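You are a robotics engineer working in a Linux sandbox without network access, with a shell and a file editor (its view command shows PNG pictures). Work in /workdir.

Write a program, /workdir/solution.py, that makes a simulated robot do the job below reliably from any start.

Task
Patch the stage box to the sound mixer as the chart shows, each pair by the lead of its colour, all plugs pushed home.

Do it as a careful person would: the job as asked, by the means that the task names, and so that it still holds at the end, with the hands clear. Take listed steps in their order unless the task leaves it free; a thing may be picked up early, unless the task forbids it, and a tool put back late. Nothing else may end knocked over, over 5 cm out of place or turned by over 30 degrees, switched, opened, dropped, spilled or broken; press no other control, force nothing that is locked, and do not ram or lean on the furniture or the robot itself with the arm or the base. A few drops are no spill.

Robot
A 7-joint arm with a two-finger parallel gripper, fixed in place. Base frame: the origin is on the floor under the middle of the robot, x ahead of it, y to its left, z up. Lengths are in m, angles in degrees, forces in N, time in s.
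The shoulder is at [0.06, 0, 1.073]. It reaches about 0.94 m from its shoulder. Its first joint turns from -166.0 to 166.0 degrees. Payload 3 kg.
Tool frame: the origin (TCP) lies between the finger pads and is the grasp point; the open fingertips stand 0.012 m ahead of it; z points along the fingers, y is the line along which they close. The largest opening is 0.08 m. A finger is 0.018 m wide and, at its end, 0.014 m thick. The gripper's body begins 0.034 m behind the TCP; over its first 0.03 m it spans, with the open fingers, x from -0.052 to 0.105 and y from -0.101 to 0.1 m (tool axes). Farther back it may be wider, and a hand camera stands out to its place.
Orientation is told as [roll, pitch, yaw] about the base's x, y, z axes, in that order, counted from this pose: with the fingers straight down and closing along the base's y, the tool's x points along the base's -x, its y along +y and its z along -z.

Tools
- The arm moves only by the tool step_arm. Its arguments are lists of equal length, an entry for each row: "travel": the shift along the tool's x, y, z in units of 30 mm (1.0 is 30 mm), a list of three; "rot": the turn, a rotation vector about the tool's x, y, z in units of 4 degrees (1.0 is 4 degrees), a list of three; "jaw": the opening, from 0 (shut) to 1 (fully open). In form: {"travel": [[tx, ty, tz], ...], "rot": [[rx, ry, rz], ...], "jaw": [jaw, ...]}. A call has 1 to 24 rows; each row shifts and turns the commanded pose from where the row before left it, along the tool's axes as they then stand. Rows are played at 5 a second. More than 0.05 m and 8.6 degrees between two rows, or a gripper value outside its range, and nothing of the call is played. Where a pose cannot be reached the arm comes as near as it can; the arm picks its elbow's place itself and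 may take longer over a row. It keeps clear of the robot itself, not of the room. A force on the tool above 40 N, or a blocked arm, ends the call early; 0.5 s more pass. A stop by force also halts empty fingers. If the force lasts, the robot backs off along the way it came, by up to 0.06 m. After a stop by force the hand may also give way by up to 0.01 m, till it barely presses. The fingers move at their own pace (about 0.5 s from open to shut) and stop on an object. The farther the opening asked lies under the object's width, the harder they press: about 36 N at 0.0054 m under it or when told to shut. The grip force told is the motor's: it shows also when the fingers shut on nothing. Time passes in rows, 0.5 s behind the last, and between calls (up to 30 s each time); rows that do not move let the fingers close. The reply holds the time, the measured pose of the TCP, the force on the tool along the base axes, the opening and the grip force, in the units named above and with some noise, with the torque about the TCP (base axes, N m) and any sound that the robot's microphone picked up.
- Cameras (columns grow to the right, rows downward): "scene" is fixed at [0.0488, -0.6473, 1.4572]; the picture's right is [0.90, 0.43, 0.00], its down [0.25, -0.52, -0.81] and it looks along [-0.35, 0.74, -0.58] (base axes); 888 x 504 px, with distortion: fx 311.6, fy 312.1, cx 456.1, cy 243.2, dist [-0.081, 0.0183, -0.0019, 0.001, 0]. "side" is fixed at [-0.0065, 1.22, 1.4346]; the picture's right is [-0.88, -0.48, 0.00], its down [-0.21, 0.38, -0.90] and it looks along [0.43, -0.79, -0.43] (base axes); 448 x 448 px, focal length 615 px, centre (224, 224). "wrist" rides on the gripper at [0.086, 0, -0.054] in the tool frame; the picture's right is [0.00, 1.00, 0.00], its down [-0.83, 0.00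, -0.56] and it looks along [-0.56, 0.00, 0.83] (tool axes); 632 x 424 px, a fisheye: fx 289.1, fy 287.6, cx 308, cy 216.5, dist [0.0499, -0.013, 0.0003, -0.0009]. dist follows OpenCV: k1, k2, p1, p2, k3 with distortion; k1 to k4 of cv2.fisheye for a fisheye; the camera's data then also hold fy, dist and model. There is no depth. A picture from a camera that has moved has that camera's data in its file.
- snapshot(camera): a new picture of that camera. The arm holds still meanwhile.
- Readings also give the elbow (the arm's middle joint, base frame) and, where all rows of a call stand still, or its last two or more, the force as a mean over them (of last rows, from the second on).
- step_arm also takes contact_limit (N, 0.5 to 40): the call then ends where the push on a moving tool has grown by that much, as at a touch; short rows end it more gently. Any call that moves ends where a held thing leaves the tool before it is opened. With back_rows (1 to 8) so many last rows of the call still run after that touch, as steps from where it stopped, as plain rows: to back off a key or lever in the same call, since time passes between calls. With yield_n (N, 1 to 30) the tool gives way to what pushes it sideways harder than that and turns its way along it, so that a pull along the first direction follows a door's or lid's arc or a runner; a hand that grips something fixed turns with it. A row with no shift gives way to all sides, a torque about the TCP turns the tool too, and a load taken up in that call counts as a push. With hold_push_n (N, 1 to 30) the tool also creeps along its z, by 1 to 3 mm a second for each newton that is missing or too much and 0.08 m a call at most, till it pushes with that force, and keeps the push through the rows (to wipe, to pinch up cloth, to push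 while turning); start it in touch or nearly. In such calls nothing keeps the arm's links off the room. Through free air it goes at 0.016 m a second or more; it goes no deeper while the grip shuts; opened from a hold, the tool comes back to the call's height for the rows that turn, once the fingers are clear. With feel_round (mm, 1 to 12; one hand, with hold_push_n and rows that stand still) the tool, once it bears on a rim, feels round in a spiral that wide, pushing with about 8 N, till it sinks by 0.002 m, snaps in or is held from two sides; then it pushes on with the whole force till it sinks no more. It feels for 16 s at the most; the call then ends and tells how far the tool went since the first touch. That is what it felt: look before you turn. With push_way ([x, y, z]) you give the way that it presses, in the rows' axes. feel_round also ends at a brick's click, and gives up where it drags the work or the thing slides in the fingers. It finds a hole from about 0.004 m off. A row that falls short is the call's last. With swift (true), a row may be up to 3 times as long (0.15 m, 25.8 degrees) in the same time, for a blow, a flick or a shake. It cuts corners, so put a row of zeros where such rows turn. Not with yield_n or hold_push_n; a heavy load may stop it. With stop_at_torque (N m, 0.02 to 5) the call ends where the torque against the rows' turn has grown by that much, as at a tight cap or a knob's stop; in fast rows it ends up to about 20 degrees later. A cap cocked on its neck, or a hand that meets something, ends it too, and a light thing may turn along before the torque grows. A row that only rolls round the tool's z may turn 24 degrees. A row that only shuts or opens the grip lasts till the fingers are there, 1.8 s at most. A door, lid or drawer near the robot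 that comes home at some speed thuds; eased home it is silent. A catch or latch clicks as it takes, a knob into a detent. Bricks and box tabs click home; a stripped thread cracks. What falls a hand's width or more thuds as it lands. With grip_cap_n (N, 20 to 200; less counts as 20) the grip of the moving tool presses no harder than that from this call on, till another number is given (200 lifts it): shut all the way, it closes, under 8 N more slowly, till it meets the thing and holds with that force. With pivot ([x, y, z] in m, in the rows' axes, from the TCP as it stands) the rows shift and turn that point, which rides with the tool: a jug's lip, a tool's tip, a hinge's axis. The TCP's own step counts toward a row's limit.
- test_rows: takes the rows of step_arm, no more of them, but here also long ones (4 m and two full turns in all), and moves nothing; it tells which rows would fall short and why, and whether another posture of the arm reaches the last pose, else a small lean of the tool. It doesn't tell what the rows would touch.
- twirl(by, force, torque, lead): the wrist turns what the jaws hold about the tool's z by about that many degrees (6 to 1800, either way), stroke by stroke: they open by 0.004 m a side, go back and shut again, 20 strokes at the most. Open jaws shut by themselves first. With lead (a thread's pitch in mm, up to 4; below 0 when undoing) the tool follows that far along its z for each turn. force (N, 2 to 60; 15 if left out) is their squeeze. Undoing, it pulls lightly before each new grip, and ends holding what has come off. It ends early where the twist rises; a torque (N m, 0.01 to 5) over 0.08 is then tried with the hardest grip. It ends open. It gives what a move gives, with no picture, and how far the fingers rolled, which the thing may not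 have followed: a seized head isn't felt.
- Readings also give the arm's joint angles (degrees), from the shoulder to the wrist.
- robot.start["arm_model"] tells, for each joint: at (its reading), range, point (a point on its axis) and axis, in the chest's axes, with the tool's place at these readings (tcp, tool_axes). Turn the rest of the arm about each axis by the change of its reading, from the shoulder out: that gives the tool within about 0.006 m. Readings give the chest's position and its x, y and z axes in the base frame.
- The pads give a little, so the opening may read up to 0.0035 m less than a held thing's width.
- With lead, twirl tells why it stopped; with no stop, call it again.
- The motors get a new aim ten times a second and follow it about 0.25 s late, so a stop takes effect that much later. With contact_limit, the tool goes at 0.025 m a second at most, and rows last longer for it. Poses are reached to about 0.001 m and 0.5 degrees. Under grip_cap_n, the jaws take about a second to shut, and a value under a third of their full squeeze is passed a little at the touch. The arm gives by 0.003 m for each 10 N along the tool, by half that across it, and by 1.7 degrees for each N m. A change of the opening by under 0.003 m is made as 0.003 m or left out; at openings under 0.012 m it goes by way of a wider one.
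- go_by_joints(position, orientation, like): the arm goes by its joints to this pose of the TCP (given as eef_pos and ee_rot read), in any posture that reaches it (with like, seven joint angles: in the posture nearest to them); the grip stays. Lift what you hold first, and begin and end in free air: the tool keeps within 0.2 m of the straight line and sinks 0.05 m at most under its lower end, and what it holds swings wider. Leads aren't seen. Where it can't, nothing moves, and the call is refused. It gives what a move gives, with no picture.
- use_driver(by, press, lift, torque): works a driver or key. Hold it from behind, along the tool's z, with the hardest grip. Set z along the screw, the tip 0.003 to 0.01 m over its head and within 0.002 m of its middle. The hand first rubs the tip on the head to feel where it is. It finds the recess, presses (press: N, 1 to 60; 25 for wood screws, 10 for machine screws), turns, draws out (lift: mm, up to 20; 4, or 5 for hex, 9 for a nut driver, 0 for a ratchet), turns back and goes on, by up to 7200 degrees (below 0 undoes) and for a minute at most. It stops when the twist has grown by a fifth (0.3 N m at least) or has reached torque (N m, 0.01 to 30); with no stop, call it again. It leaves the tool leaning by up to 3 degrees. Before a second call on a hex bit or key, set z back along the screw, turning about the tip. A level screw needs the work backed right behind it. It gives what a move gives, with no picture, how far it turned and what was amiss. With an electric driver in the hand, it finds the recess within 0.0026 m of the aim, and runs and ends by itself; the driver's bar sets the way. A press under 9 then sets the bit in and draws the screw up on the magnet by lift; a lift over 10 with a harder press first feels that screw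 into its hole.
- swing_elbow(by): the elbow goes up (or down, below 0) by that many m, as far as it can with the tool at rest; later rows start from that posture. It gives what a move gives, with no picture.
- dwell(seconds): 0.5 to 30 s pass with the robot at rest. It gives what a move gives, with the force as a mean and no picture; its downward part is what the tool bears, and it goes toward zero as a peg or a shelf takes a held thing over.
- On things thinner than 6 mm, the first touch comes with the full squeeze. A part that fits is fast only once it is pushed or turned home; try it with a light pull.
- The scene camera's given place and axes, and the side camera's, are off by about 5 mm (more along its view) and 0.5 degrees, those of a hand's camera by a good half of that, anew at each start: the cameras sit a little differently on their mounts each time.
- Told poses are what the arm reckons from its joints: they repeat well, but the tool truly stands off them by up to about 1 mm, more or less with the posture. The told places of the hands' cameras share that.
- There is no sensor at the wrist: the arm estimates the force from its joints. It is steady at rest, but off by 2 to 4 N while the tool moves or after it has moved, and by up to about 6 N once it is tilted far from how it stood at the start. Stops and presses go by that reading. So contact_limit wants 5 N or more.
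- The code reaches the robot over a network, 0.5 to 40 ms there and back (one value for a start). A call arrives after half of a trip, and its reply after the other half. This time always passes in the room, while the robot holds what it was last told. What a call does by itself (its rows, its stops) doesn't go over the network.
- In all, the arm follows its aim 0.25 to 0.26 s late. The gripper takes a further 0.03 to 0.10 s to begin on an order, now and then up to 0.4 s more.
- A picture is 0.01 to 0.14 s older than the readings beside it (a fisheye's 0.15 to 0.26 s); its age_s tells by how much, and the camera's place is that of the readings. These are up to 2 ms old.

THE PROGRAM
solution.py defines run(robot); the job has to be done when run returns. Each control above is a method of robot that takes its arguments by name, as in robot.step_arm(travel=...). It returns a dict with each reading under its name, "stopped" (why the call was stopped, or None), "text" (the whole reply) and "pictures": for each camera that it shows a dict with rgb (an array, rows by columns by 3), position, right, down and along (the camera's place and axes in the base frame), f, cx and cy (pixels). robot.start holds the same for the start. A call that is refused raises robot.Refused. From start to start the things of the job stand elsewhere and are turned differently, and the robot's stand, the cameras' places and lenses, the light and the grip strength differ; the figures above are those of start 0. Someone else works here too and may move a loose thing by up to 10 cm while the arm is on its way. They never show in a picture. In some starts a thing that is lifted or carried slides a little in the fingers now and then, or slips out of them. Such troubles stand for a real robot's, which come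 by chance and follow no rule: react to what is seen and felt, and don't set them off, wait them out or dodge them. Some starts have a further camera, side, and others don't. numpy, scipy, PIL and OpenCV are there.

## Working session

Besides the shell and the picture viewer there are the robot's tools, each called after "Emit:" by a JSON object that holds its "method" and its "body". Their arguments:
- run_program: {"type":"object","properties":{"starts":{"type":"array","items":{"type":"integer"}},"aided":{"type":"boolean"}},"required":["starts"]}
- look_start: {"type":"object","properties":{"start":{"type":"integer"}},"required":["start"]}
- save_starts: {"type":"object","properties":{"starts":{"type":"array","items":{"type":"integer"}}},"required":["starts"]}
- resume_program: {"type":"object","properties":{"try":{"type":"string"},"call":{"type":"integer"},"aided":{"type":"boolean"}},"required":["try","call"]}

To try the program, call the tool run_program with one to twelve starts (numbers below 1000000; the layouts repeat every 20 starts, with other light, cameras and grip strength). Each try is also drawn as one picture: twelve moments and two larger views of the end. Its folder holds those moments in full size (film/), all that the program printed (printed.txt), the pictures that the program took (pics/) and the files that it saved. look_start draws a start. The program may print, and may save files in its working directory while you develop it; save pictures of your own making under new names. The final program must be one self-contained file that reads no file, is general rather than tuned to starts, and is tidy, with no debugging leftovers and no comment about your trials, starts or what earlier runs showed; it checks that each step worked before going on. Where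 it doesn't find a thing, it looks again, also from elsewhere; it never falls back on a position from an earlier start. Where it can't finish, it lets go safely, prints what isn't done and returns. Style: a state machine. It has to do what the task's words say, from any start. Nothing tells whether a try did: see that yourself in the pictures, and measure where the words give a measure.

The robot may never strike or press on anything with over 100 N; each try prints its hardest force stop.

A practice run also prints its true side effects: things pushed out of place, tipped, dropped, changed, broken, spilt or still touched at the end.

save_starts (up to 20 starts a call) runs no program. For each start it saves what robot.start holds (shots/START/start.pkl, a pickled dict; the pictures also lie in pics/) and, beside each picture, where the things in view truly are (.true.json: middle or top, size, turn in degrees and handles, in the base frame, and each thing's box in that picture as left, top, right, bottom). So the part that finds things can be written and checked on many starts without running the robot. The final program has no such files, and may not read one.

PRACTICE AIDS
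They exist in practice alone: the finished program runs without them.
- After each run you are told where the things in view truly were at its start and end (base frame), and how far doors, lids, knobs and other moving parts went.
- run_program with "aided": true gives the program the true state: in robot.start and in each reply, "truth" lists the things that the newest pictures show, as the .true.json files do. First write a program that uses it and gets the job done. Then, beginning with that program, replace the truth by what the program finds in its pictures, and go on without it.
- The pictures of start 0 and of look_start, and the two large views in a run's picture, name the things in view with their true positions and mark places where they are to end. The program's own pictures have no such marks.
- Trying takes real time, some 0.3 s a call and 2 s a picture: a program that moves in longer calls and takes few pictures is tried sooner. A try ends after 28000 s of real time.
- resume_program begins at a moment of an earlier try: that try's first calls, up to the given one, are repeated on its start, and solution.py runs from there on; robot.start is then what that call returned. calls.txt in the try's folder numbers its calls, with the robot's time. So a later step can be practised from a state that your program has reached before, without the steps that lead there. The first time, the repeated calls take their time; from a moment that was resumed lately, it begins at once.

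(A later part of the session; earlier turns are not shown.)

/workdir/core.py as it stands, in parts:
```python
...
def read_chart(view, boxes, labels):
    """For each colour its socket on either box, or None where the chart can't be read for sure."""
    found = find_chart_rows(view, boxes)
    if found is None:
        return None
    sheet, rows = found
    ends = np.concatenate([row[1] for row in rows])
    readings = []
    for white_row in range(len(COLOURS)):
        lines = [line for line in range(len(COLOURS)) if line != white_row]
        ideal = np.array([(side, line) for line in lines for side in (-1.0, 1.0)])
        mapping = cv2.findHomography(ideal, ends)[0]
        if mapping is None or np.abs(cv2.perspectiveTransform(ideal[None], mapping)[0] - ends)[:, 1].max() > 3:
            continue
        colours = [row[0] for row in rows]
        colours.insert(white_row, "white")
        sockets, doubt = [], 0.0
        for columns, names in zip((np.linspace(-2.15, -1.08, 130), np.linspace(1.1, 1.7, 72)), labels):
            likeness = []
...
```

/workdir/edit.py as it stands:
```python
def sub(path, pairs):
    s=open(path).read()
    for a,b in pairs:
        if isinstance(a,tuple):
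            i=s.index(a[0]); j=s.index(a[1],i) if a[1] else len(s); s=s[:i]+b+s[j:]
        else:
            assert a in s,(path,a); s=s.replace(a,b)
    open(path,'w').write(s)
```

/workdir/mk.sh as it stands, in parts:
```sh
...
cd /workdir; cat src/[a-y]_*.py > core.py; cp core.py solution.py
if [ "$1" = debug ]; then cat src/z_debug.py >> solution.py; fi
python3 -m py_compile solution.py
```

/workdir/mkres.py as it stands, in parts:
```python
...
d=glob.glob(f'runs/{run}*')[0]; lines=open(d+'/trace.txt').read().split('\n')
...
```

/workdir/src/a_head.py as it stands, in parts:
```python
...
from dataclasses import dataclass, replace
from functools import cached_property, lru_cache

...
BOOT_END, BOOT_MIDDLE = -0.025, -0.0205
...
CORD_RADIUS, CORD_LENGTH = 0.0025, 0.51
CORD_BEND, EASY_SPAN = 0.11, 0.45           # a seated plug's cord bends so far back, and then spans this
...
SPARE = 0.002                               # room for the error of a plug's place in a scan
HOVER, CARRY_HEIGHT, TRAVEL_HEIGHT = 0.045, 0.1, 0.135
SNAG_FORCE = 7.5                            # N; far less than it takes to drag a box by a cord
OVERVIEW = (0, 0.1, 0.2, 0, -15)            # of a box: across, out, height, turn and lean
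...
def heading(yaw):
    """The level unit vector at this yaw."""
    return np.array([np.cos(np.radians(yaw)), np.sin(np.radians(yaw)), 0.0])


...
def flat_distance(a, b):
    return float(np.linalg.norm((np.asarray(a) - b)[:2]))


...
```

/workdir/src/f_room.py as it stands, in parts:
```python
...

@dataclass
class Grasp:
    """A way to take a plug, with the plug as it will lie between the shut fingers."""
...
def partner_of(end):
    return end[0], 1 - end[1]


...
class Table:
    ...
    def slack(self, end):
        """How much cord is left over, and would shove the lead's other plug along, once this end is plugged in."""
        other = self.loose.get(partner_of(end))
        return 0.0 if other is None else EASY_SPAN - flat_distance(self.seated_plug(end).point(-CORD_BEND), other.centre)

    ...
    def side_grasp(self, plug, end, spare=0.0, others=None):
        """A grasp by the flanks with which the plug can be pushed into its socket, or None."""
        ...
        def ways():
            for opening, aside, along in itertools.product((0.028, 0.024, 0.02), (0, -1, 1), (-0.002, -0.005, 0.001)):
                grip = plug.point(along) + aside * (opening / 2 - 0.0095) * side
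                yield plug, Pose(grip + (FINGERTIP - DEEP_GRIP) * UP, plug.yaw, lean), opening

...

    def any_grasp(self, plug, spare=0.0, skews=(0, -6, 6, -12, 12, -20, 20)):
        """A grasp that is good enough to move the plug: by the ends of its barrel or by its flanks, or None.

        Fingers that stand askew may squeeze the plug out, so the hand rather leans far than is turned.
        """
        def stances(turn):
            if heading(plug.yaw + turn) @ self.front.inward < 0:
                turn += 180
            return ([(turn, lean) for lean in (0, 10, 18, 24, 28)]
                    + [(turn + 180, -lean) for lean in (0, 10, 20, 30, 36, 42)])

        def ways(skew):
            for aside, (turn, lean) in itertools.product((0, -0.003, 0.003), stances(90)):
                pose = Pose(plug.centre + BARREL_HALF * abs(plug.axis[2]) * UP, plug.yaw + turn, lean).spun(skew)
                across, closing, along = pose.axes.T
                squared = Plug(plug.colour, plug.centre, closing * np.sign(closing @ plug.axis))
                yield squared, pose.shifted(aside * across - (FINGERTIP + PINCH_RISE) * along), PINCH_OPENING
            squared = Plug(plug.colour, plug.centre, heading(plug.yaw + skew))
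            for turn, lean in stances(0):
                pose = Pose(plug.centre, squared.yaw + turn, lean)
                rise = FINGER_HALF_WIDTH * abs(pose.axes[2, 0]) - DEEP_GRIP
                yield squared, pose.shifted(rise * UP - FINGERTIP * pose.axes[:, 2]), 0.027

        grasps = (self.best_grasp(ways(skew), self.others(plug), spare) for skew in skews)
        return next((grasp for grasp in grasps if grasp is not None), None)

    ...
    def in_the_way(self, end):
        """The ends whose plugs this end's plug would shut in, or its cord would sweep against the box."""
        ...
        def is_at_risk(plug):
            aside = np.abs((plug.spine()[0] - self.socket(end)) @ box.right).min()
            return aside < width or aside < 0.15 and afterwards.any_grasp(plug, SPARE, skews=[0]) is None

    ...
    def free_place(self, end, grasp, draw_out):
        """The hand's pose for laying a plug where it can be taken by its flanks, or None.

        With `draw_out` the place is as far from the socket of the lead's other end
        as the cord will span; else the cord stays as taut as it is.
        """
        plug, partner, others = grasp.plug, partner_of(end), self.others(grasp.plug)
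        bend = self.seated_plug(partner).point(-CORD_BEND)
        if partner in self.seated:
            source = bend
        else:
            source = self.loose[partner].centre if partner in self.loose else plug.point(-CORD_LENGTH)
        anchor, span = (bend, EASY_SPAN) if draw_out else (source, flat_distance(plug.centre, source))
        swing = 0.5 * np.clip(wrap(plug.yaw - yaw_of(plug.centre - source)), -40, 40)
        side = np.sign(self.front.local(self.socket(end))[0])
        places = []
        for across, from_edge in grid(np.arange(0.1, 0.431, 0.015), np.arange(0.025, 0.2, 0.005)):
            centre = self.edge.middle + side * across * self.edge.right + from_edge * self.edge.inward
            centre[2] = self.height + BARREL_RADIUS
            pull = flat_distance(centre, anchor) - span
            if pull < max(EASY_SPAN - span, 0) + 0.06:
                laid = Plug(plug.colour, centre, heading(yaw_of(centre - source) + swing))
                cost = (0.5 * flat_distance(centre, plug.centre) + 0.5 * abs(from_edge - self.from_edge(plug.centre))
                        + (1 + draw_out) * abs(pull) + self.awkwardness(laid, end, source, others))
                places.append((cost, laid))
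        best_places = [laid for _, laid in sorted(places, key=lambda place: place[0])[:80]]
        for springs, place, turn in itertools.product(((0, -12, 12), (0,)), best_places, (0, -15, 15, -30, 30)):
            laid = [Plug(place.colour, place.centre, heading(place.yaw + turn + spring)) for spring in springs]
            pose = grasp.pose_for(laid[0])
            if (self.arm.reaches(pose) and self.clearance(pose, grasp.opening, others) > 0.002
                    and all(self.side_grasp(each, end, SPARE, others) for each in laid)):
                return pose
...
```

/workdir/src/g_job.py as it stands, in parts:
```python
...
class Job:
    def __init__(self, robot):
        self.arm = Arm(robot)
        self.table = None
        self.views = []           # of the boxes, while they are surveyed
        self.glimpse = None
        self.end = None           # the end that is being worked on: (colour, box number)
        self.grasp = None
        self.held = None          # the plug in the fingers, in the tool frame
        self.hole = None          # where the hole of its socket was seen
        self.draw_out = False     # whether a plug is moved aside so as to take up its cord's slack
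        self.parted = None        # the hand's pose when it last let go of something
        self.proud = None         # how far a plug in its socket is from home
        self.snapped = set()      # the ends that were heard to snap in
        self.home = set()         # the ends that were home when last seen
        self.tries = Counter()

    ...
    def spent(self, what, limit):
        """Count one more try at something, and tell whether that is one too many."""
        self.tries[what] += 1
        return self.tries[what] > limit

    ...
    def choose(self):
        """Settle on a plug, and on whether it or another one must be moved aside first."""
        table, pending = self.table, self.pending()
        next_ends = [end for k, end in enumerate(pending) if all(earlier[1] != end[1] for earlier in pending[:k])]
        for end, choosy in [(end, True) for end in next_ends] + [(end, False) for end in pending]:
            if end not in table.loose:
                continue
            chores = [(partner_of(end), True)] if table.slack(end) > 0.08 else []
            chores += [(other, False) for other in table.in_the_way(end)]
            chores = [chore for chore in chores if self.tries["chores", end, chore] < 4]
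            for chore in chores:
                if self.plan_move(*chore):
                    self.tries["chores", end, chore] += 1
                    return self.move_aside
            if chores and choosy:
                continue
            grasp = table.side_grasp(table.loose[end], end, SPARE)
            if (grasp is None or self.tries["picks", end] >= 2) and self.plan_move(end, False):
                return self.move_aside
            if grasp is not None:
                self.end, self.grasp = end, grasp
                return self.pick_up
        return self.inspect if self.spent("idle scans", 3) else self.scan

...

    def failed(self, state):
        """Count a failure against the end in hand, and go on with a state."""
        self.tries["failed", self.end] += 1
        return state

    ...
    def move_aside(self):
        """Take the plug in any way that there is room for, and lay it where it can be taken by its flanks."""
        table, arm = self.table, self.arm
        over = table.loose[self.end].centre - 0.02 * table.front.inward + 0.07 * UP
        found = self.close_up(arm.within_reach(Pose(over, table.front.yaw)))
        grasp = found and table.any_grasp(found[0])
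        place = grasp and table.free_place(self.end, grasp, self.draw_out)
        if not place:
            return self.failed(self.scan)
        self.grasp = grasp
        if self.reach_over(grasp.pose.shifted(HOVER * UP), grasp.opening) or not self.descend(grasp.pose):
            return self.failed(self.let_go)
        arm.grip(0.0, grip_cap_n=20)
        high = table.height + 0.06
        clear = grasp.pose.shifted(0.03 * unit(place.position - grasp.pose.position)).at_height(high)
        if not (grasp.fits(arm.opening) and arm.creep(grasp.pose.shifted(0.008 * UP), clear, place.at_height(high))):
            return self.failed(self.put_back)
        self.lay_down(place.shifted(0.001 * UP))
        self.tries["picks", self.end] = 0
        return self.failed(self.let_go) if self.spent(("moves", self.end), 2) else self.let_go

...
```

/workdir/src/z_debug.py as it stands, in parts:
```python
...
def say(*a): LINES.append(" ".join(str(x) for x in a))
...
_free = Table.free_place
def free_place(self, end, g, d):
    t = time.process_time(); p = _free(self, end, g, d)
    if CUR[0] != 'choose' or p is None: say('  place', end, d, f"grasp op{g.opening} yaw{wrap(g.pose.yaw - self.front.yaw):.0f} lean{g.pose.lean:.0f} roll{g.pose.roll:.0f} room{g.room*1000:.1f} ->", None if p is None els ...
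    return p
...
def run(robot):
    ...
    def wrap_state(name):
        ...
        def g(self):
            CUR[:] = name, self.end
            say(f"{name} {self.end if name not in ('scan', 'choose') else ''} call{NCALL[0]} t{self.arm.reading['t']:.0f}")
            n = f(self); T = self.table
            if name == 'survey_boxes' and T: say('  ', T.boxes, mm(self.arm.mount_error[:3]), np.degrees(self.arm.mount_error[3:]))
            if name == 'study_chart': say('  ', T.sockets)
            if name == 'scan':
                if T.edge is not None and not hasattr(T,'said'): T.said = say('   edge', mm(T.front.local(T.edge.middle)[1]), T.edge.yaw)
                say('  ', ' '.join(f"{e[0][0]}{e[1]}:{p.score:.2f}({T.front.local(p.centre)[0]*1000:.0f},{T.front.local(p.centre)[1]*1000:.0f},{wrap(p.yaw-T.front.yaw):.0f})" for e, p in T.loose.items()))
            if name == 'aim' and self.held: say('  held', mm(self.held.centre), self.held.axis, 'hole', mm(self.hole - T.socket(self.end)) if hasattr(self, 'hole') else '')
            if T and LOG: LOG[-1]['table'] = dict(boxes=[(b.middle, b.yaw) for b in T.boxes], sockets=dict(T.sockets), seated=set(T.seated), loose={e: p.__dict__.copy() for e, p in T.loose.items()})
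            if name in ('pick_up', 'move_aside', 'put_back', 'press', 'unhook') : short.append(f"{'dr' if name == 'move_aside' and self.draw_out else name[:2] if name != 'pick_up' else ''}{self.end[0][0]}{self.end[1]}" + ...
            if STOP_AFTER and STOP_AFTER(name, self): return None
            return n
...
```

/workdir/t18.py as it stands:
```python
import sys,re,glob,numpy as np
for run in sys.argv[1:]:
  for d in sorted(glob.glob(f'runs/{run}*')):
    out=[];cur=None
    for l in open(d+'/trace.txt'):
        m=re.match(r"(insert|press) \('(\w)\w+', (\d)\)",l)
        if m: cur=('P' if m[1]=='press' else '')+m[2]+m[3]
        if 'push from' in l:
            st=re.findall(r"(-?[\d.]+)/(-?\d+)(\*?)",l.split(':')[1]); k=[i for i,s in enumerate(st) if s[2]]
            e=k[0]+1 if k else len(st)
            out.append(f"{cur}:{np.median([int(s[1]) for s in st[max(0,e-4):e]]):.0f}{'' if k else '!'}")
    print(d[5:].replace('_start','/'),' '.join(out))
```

```bash
cd /workdir
cat > /tmp/e6.py <<'EOF'
from edit import sub
sub('src/a_head.py',[
("from functools import","from enum import Enum, auto\nfrom functools import"),
("SNAG_FORCE =","TUG_LENGTH = 0.07                           # by which a plug is drawn out of a tight spot by its cord\nSNAG_FORCE ="),
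])
sub('src/f_room.py',[
('''@dataclass
class Grasp:''','''class Purpose(Enum):
    """Why a plug is moved to another place on the table."""
    MAKE_ROOM = auto()    # for the hand; its cord stays as taut as it is
    DRAW_OUT = auto()     # so that its cord will just span to the socket of the other end
    TUG = auto()          # so that its cord pulls the other plug along


@dataclass
class Grasp:'''),
(("    def any_grasp(self","        def ways(skew)"),
'''    def any_grasp(self, plug, spare=0.0, daring=False):
        """A grasp that is good enough to move the plug: by the ends of its barrel or by its flanks, or None.

        Fingers that both lean and stand askew may squeeze the plug out: that takes `daring`.
        """
        def stances(turn, skew):
            if heading(plug.yaw + turn) @ self.front.inward < 0:
                turn += 180
            both_ways = [(turn, lean) for lean in (0, 10, 18, 24, 28)] + [(turn + 180, -lean) for lean in (0, 10, 20, 30)]
            return [stance for stance in both_ways if daring or skew == 0 or abs(stance[1]) <= 10]

'''),
("stances(90))","stances(90, skew))"),("stances(0):","stances(0, skew):"),
("for skew in skews)","for skew in (0, -6, 6, -12, 12, -20, 20))"),
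("afterwards.any_grasp(plug, SPARE, skews=[0])","afterwards.any_grasp(plug, SPARE)"),
(("    def free_place(self","        plug, partner, others"),
'''    def free_place(self, end, grasp, purpose):
        """The hand's pose for laying a plug where it can be taken by its flanks, or None."""
'''),
('''        anchor, span = (bend, EASY_SPAN) if draw_out else (source, flat_distance(plug.centre, source))
''','''        anchor, span, least, weight = {
            Purpose.MAKE_ROOM: (source, flat_distance(plug.centre, source), -np.inf, 1),
            Purpose.DRAW_OUT: (bend, EASY_SPAN, -np.inf, 2),
            Purpose.TUG: (source, CORD_LENGTH - 2 * BOOT_END + TUG_LENGTH, -0.6 * TUG_LENGTH, 2),
        }[purpose]
'''),
("if pull < max(EASY_SPAN","if least < pull < max(EASY_SPAN"),
("(1 + draw_out) * abs(pull)","weight * abs(pull)"),
])
sub('src/g_job.py',[
("        self.draw_out = False     # whether a plug is moved aside so as to take up its cord's slack\n",
 "        self.purpose = None       # of moving a plug aside\n        self.daring = False       # whether a grasp that may well miss will do for that\n"),
(("            chores = [(partner_of(end), True)]","    def failed(self"),
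'''            self.daring = not choosy
            chores = [(partner_of(end), Purpose.DRAW_OUT)] if table.slack(end) > 0.08 else []
            chores += [(other, Purpose.MAKE_ROOM) for other in table.in_the_way(end)]
            chores = [chore for chore in chores if self.tries["chores", end, chore] < 5]
            for chore in chores:
                if self.plan_move(*chore):
                    self.tries["chores", end, chore] += 1
                    return self.move_aside
            if chores and choosy:
                continue
            grasp = table.side_grasp(table.loose[end], end, SPARE)
            if (grasp is None or self.tries["picks", end] >= 2) and self.plan_move(end, Purpose.MAKE_ROOM):
                return self.move_aside
            if grasp is not None:
                self.end, self.grasp = end, grasp
                return self.pick_up
        return self.inspect if self.spent("idle scans", 3) else self.scan

    def plan_move(self, end, purpose):
        """Get ready to move this end's plug, or, if there is no grasp for it, to tug at it by its lead's other plug.

        Tells whether there is a grasp and a place for that.
        """
        table = self.table
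        self.end, self.purpose = end, purpose
        self.grasp = table.any_grasp(table.loose[end], SPARE / 2, self.daring)
        if self.grasp is None and partner_of(end) in table.loose and self.tries["moves", partner_of(end)] < 3:
            self.end, self.purpose = partner_of(end), Purpose.TUG
            self.grasp = table.any_grasp(table.loose[self.end], SPARE / 2, self.daring)
        return self.grasp is not None and table.free_place(self.end, self.grasp, self.purpose) is not None

'''),
('''        grasp = found and table.any_grasp(found[0])
        place = grasp and table.free_place(self.end, grasp, self.draw_out)
        if not place:
            return self.failed(self.scan)
''','''        if found is None:
            return self.failed(self.scan)
        table.loose[self.end] = found[0]
        grasp = table.any_grasp(found[0], daring=self.daring)
        place = grasp and table.free_place(self.end, grasp, self.purpose)
        if place is None:
            return self.failed(self.choose)
'''),
('self.spent(("moves", self.end), 2)','self.spent(("moves", self.end), 3)'),
])
sub('src/z_debug.py',[("'dr' if name == 'move_aside' and self.draw_out else","self.purpose.name[:2].lower() if name == 'move_aside' else"),("say('  place', end, d,","say('  place', end, d.name,")])
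EOF
PYTHONPATH=. python3 /tmp/e6.py && python3 mkres.py 025_start55 57 "name=='let_go' and job.end==('green',1)"
```

```text
0 seated
```

Emit:
{"method": "resume_program", "body": {"try": "025_start55", "call": 57, "aided": true}}

```text
start 55: the program ran to its end; ended at 448 s after 270 calls; force stops 1, the hardest at 40 N; side effects: none; picture: runs/029_start55/film.png
truly, at the start (base frame, m): red lead middle [0.383, 0.578, 0.744]; red plug middle [0.211, 0.811, 0.747], turned -144.0 degrees; red plug middle [0.588, 0.376, 0.747], turned 52.0 degrees; yellow lead middle [0.415, 0.315, 0.743]; yellow plug middle [0.215, 0.526, 0.747], turned -138.0 degrees; yellow plug middle [0.615, 0.106, 0.747], turned 46.0 degrees; green lead middle [0.38, 0.586, 0.743]; green plug middle [0.165, 0.78, 0.747], turned -133.0 degrees; green plug middle [0.61, 0.411, 0.747], turned 58.0 degrees; blue lead middle [0.411, 0.428, 0.743]; blue plug middle [0.198, 0.625, 0.747], turned 78.0 degrees; blue plug middle [0.594, 0.206, 0.747], turned -154.0 degrees; white lead middle [0.506, 0.387, 0.743]; white plug middle [0.321, 0.61, 0.747], turned -140.0 degrees; white plug middle [0.693, 0.167, 0.747], turned 37.0 degrees; orange lead middle [0.333, 0.435, 0.743]
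truly, at the end (base frame, m): red lead middle [0.381, 0.577, 0.744]; red plug middle [0.211, 0.81, 0.747], turned -146.0 degrees; red plug middle [0.586, 0.374, 0.747], turned 53.0 degrees; yellow lead middle [0.29, 0.498, 0.752]; yellow plug middle [0.07, 0.657, 0.747], turned 50.0 degrees; yellow plug middle [0.539, 0.522, 0.78], turned 135.0 degrees; green lead middle [0.349, 0.599, 0.743]; green plug middle [0.122, 0.779, 0.747], turned -131.0 degrees; green plug middle [0.572, 0.414, 0.747], turned 56.0 degrees; blue lead middle [0.409, 0.426, 0.743]; blue plug middle [0.199, 0.625, 0.747], turned 56.0 degrees; blue plug middle [0.594, 0.205, 0.747], turned 48.0 degrees; white lead middle [0.494, 0.383, 0.749]; white plug middle [0.421, 0.616, 0.78], turned -30.0 degrees; white plug middle [0.688, 0.173, 0.747], turned -137.0 degrees; orange lead middle [0.463, 0.338, 0.75]
tug0 y1 dro1 o0 maw0 puw0 maw0 w0 prw0 prw0 mag1 pug1 | pics 38 calls 270 cpu 16
```

```bash
cd /workdir && grep -vE "^  pic|^  fit" runs/029*/trace.txt | cut -c1-260 | tail -n +4
```

```text
choose  call7 t82
move_aside ('green', 0) call7 t82
  place ('green', 0) TUG grasp op0.044 yaw-0 lean-0 roll0 room23.2 -> ([-421.0, 69.7], 3) 0.0s
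  descend True miss[-0.9, -1.0, 0.1] F[-0.4, 0.6, 0.6]
  call14 t95 {'grip_cap_n': 20} F[-0.4, 1.4, 3.6] op0.0292 rot[0.1, -0.1, 47.7] heard=None stop=None 
let_go ('green', 0) call19 t102
scan  call21 t106
   r1:0.97(182,62,-87) r0:0.92(-372,-7,73) o1:1.00(242,205,-90) o0:0.99(-318,169,86) y1:1.00(145,228,-90) y0:0.94(-415,196,86) g0:0.92(-424,72,91) g1:0.83(135,28,-89) b1:1.00(301,180,-108) b0:1.00(-256,137,92) w1:0.95(401,143,-99) w0:0.94(-154,65,81)
choose  call28 t116
pick_up ('yellow', 1) call28 t116
  descend True miss[0.3, -0.2, 0.2] F[0.3, 0.6, 0.9]
  call34 t127 {'grip_cap_n': 200} F[0.3, 0.4, 0.7] op0.0126 rot[0.0, -4.0, -45.3] heard=None stop=None 
carry ('yellow', 1) call36 t131
aim ('yellow', 1) call38 t137
  held [-1.5, 0.1, 9.7] [-0.9973 -0.0027  0.074 ] hole [0.0, -0.1, -0.2]
insert ('yellow', 1) call41 t140
  call43 t145 {'contact_limit': 15} F[-8.2, -8.3, 2.3] op0.0126 rot[-0.1, -4.1, 36.4] heard=None stop=None 
  push from 20.4 way 13.1 most 19 stiff False: 1.6/11 2.8/12 4.2/12 5.1/11 6.2/12 7.8/12 9.2/11* 10.2/12 10.2/16 10.3/19 grip 23.4
release ('yellow', 1) call53 t152
check ('yellow', 1) call55 t155
  gap ('yellow', 1) 0.1 heard=snap
scan  call57 t157
   r1:0.98(181,63,-88) r0:0.92(-373,-7,73) o1:1.00(243,205,-92) o0:0.99(-318,170,86) y0:0.93(-415,196,87) g0:0.93(-424,72,90) g1:0.85(136,28,-87) b1:1.00(302,181,-108) b0:0.98(-254,137,92) w0:0.96(-152,68,85) w1:0.95(402,143,-101)
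choose  call64 t165
move_aside ('orange', 1) call64 t165
  place ('orange', 1) DRAW_OUT grasp op0.044 yaw-3 lean-0 roll0 room17.6 -> ([386.6, 232.2], -5) 0.3s
  descend True miss[-0.4, -0.2, 0.1] F[-0.7, 2.1, 1.2]
  call71 t177 {'grip_cap_n': 20} F[-0.6, 1.2, -0.4] op0.0292 rot[0.5, -0.2, 44.2] heard=None stop=None 
let_go ('orange', 1) call76 t189
scan  call78 t193
   r1:0.96(182,64,-86) r0:0.92(-372,-7,73) o0:1.00(-168,168,90) o1:0.95(389,232,-96) y0:0.94(-410,196,91) g0:0.92(-423,72,91) g1:0.85(136,29,-87) b1:1.00(302,181,-108) b0:0.99(-256,136,90) w0:0.99(-154,66,80) w1:0.95(402,143,-103)
choose  call85 t203
pick_up ('orange', 0) call85 t203
  untwist [18.3, 12.9, 53.0, 120.5, -8.3, 50.8, -62.4] [66.0, 8.0, 3.6, 120.5, 4.2, 50.7, -71.1] 2.1 None
  descend True miss[0.2, -0.6, -0.2] F[-0.2, 0.2, -1.4]
  call94 t218 {'grip_cap_n': 200} F[0.1, 0.4, 0.7] op0.0128 rot[-0.1, -3.5, 134.9] heard=None stop=None 
carry ('orange', 0) call96 t222
aim ('orange', 0) call98 t229
  held [-0.4, -0.2, 9.5] [-0.998   0.0005  0.0635] hole [0.0, -0.0, 0.0]
insert ('orange', 0) call101 t231
  call103 t236 {'contact_limit': 15} F[-8.4, -11.6, 4.9] op0.0128 rot[-0.1, -3.0, 47.3] heard=None stop=None 
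  push from 20.0 way 13.5 most 19 stiff False: 1.0/16 2.2/15 3.6/16 4.7/16 6.1/16 6.9/16 8.4/14 9.8/15* 10.5/17 10.5/23 10.8/25 grip 22.9
release ('orange', 0) call114 t244
check ('orange', 0) call116 t248
  gap ('orange', 0) 0.3 heard=snap
scan  call118 t249
   r1:0.97(182,64,-86) r0:0.92(-372,-7,74) o1:0.95(390,232,-97) y0:0.95(-374,199,85) g0:0.92(-424,72,91) g1:0.86(135,29,-87) b1:1.00(301,181,-108) b0:0.97(-255,137,92) w0:0.99(-153,66,80) w1:0.95(402,144,-101)
choose  call125 t257
move_aside ('white', 0) call125 t257
  place ('white', 0) MAKE_ROOM grasp op0.044 yaw-11 lean-0 roll0 room10.6 -> ([-155.6, 163.7], 0) 0.1s
  descend True miss[0.5, -0.4, 0.1] F[0.9, 0.5, -0.9]
  call132 t269 {'grip_cap_n': 20} F[-0.8, 1.1, 1.3] op0.0 rot[-0.1, 0.1, 37.0] heard=None stop=None 
put_back ('white', 0) call132 t269
let_go ('white', 0) call132 t269
scan  call134 t273
   r1:0.97(182,64,-87) r0:0.92(-373,-7,73) o1:0.95(390,232,-98) y0:0.95(-375,199,87) g0:0.92(-424,72,91) g1:0.84(136,28,-88) b1:1.00(301,181,-107) b0:0.96(-255,138,92) w0:0.99(-142,67,79) w1:0.94(412,145,-96)
choose  call141 t282
move_aside ('white', 0) call141 t282
  place ('white', 0) MAKE_ROOM grasp op0.044 yaw-11 lean-0 roll0 room11.4 -> ([-140.1, 154.5], -1) 0.1s
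  descend True miss[0.1, -0.9, 0.5] F[0.3, -0.9, 0.0]
  call148 t293 {'grip_cap_n': 20} F[-0.9, -0.9, -2.4] op0.0292 rot[-0.1, 0.1, 36.9] heard=None stop=None 
let_go ('white', 0) call153 t303
scan  call155 t306
   r1:0.98(182,63,-85) r0:0.92(-373,-7,73) o1:0.95(390,233,-96) y0:0.96(-373,199,86) g0:0.92(-424,71,90) g1:0.84(135,28,-89) b1:1.00(302,181,-108) b0:0.97(-256,137,93) w0:0.99(-139,152,93) w1:0.94(417,147,-96)
choose  call162 t316
pick_up ('white', 0) call162 t316
  descend True miss[0.7, -0.4, -0.5] F[0.3, 0.7, 0.7]
  call168 t326 {'grip_cap_n': 200} F[0.8, 0.8, 0.3] op0.0126 rot[0.1, -4.0, 143.0] heard=None stop=None 
carry ('white', 0) call170 t330
aim ('white', 0) call172 t337
  held [-1.0, -0.0, 9.5] [-0.9979  0.0026  0.0653] hole [0.2, -0.1, 0.2]
insert ('white', 0) call175 t339
  call177 t345 {'contact_limit': 15} F[-0.1, 0.0, 0.4] op0.0126 rot[0.0, -2.9, 47.2] heard=None stop=stopped in row 8: the force on the tool changed by as much as was asked; the commanded pose now lies on the row's line, as far along as the tool got 
  push from 18.3 way 15.2 most 24 stiff False: -0.1/5 -0.1/7 0.0/12 0.1/14 0.4/17 0.6/18 0.8/22 2.8/21 3.4/21 5.0/21 6.6/22 8.1/19 8.1/21 10.3/19 11.3/20 12.6/21 14.1/19 14.4/21 16.3/19 grip 23.4
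release ('white', 0) call196 t358
check ('white', 0) call198 t362
  track [[1.5, -1.4], [1.4, -8.0]]
  gap ('white', 0) 7.5 heard=
press ('white', 0) call205 t370
  descend True miss[0.0, 0.0, 0.5] F[0.8, -1.0, 0.0]
  push from 0.0 way 11.5 most 19 stiff True: 1.3/1 2.0/1 2.2/4 2.3/7 2.4/12 2.4/16 2.5/22 grip 0.0
  call217 t382 {} F[-1.0, 0.9, -0.9] op0.0097 rot[-0.1, -3.3, 48.9] heard=None stop=stopped in row 2: the force on the tool passed its limit at 40 N (the readings are from after the stop); the commanded pose is now the measured one 
  stroke 6.4 heard=
release ('white', 0) call218 t384
check ('white', 0) call220 t386
  track [[0.2, -1.8], [0.2, -2.3]]
  gap ('white', 0) -1.4 heard=
press ('white', 0) call227 t394
  descend True miss[-0.4, 0.2, -0.7] F[-0.3, 1.4, -1.8]
  push from 0.0 way 4.0 most 19 stiff False: 0.1/12 0.2/17 0.3/19 1.9/18* 3.1/19 3.2/21 5.0/21 grip 0.3
release ('white', 0) call239 t407
check ('white', 0) call241 t410
  track [[0.6, -0.5], [0.6, -4.0]]
  gap ('white', 0) 0.3 heard=snap
scan  call248 t418
   r1:0.97(182,64,-87) r0:0.92(-373,-7,73) o1:0.95(390,233,-96) y0:0.96(-374,199,86) g0:0.92(-424,72,91) g1:0.85(135,28,-88) b1:1.00(302,181,-108) b0:0.97(-255,137,88) w1:0.95(393,144,-93)
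choose  call255 t426
move_aside ('green', 1) call255 t426
  place ('green', 1) MAKE_ROOM grasp op0.044 yaw5 lean24 roll0 room3.4 -> ([178.4, 177.7], -9) 0.1s
  descend True miss[-0.6, 0.1, 0.1] F[-0.9, -1.0, 0.7]
  call262 t436 {'grip_cap_n': 20} F[-0.1, 1.2, 0.5] op0.0292 rot[0.2, -23.8, 52.7] heard=None stop=None 
  call265 t440 {'contact_limit': 7.5} F[0.1, 0.1, -1.2] op0.0132 rot[0.0, -24.0, 52.5] heard=None stop=stopped in row 1: the held thing left the tool; the commanded pose is now the measured one 
put_back ('green', 1) call265 t440
let_go ('green', 1) call268 t444
```

```bash
cd /workdir && sed -i "s/l.split(':')\[1\]/l.split(':')[-1]/" t18.py && python3 t18.py 025 029 | cut -c1-130; cat t20.py; python3 t20.py 012 013 014 | tail -12; python3 t20.py 025 | tail -12
```

```text
025/47 y1:10 o0:12 w0:12 r1:16 b0:10 w1:16 g1:20 g0:11 y0:10 b1:16 o1:11 r0:11
025/53 o0:13 y1:13 r1:8 w0:11 b0:11 w1:8 g1:14 g0:12 y0:13 b1:16 o1:8 r0:13! Pr0:14! Pr0:4!
025/54 y1:10 o0:10 w0:9 b0:10 g0:10 y0:12 r0:10 r1:19 w1:12 g1:10 b1:8 o1:8
025/55 y1:12 o0:14 w0:18 r1:8 b0:11 w1:16 g0:14 y0:12 b1:-2! r0:14 o1:0! o1:0! g1:0! o1:0! o1:1! o1:0!
029/55 y1:12 o0:16 w0:20! Pw0:14! Pw0:18
import sys,re,glob,numpy as np,pickle
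from core import *
rows=[]
for d in sorted(sum((glob.glob(f'runs/{a}_*') for a in sys.argv[1:]),[])):
    L=open(d+'/trace.txt').read().split('\n'); G=[None]+pickle.load(open(d+'/log.pkl','rb'))
    for i,l in enumerate(L):
        m=re.match(r"insert \('(\w+)', (\d)\)",l)
        if not m or m[1]=='orange' or not any('push from' in x for x in L[i:i+6]): continue
        p=next(x for x in L[i:i+6] if 'push from' in x)
        st=re.findall(r"(-?[\d.]+)/(-?\d+)(\*?)",p.split(':')[1]); k=[j for j,s in enumerate(st) if s[2]]; e=k[0]+1 if k else len(st)
        F=np.median([int(s[1]) for s in st[max(0,e-4):e]])
        n=int(next(x for x in L[i::-1] if x.startswith('  pic')).split()[1]); g=G[n]
        h=next(x for x in L[i::-1] if x.startswith('  held')); v=list(map(float,re.findall(r"-?\d+\.?\d*(?:e-?\d+)?",h)))
        f=Plug(**g['fits'][-1][1]); g0=Plug(**g['fits'][-1][0]); end=g['end']; box=Box(*g['table']['boxes'][end[1]]); s=box.socket(g['table']['sockets'][end])+np.array(v[6:9])/1000
        c=[np.array(t['centre']) for t in g['truth'] or [] if t['name']==m[1]+' plug' and np.linalg.norm(np.array(t['centre'])-f.centre)<0.02]
        if not c: continue
        e=(c[0]-f.point(0.01))*1000; e0=(c[0]-g0.point(0.01))*1000
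        rows.append([F,e@box.inward,e@box.right,e[2],(s[2]-0.78)*1000,e[2]+(s[2]-0.78)*1000,e0[2],f.slope,g0.slope,wrap(f.yaw-g0.yaw)])
R=np.array(rows); print(len(R))
for j,l in enumerate('F along right up holez total guessup slope slope0 dyaw'.split()): print(l,f"mean{R[:,j].mean():.2f} sd{R[:,j].std():.2f} r={np.corrcoef(R[:,0],R[:,j])[0,1]:.2f}")
for a,b in ((-9,-1),(-1,-.6),(-.6,-.3),(-.3,0),(0,.3),(.3,.6),(.6,1),(1,9)):
    k=(R[:,5]>a)&(R[:,5]<=b); print(a,b,k.sum(),np.round(R[k,0].mean(),1) if k.any() else '', np.round(np.percentile(R[k,0],90),1) if k.any() else '')
guessup mean-0.24 sd0.66 r=0.04
slope mean0.60 sd0.76 r=-0.26
slope0 mean0.02 sd0.17 r=-0.20
dyaw mean0.16 sd0.32 r=-0.05
-9 -1 10 15.7 18.1
-1 -0.6 27 14.2 21.0
-0.6 -0.3 37 13.1 17.7
-0.3 0 37 12.5 16.4
0 0.3 39 11.5 14.2
0.3 0.6 27 12.1 18.0
0.6 1 19 10.8 12.6
1 9 4 10.2 11.6
guessup mean-0.08 sd0.71 r=-0.26
slope mean0.55 sd0.78 r=0.19
slope0 mean-0.01 sd0.17 r=-0.00
dyaw mean-0.01 sd0.28 r=0.26
-9 -1 1 15.5 15.5
-1 -0.6 4 13.8 15.8
-0.6 -0.3 6 13.6 18.8
-0.3 0 6 13.7 18.0
0 0.3 12 9.7 13.0
0.3 0.6 7 9.1 12.0
0.6 1 3 12.2 12.9
1 9 1 13.0 13.0
```

```bash
cd /workdir; ls; cat mk.sh; wc -l src/*.py
```

```text
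__pycache__
base_dev.py
cal.pkl
cam_dev.py
common_dev.py
core.py
edit.py
exp_head.py
exp_push.py
keep_debug_014.py
mk.sh
mkres.py
pics
pics.py
runs
shots
show.py
solution.py
src
src_bak_025
start0
t1.py
t10.py
t11.py
t12.py
t13.py
t14.py
t15.py
t16.py
t17.py
t18.py
t19.py
t2.py
t20.py
t21.py
t22.py
t23.py
t24.py
t25.py
t26.py
t3.py
t4.py
t5.py
t6.py
t7.py
t8.py
t9.py
tr.sh
view
x_pinch.py
#!/bin/bash
cd /workdir; cat src/[a-y]_*.py > core.py; cp core.py solution.py
if [ "$1" = debug ]; then cat src/z_debug.py >> solution.py; fi
python3 -m py_compile solution.py
  311 src/a_head.py
  195 src/b_boxes.py
  105 src/c_chart.py
  205 src/d_plugs.py
  137 src/e_arm.py
  260 src/f_room.py
  541 src/g_job.py
  110 src/z_debug.py
 1864 total
```

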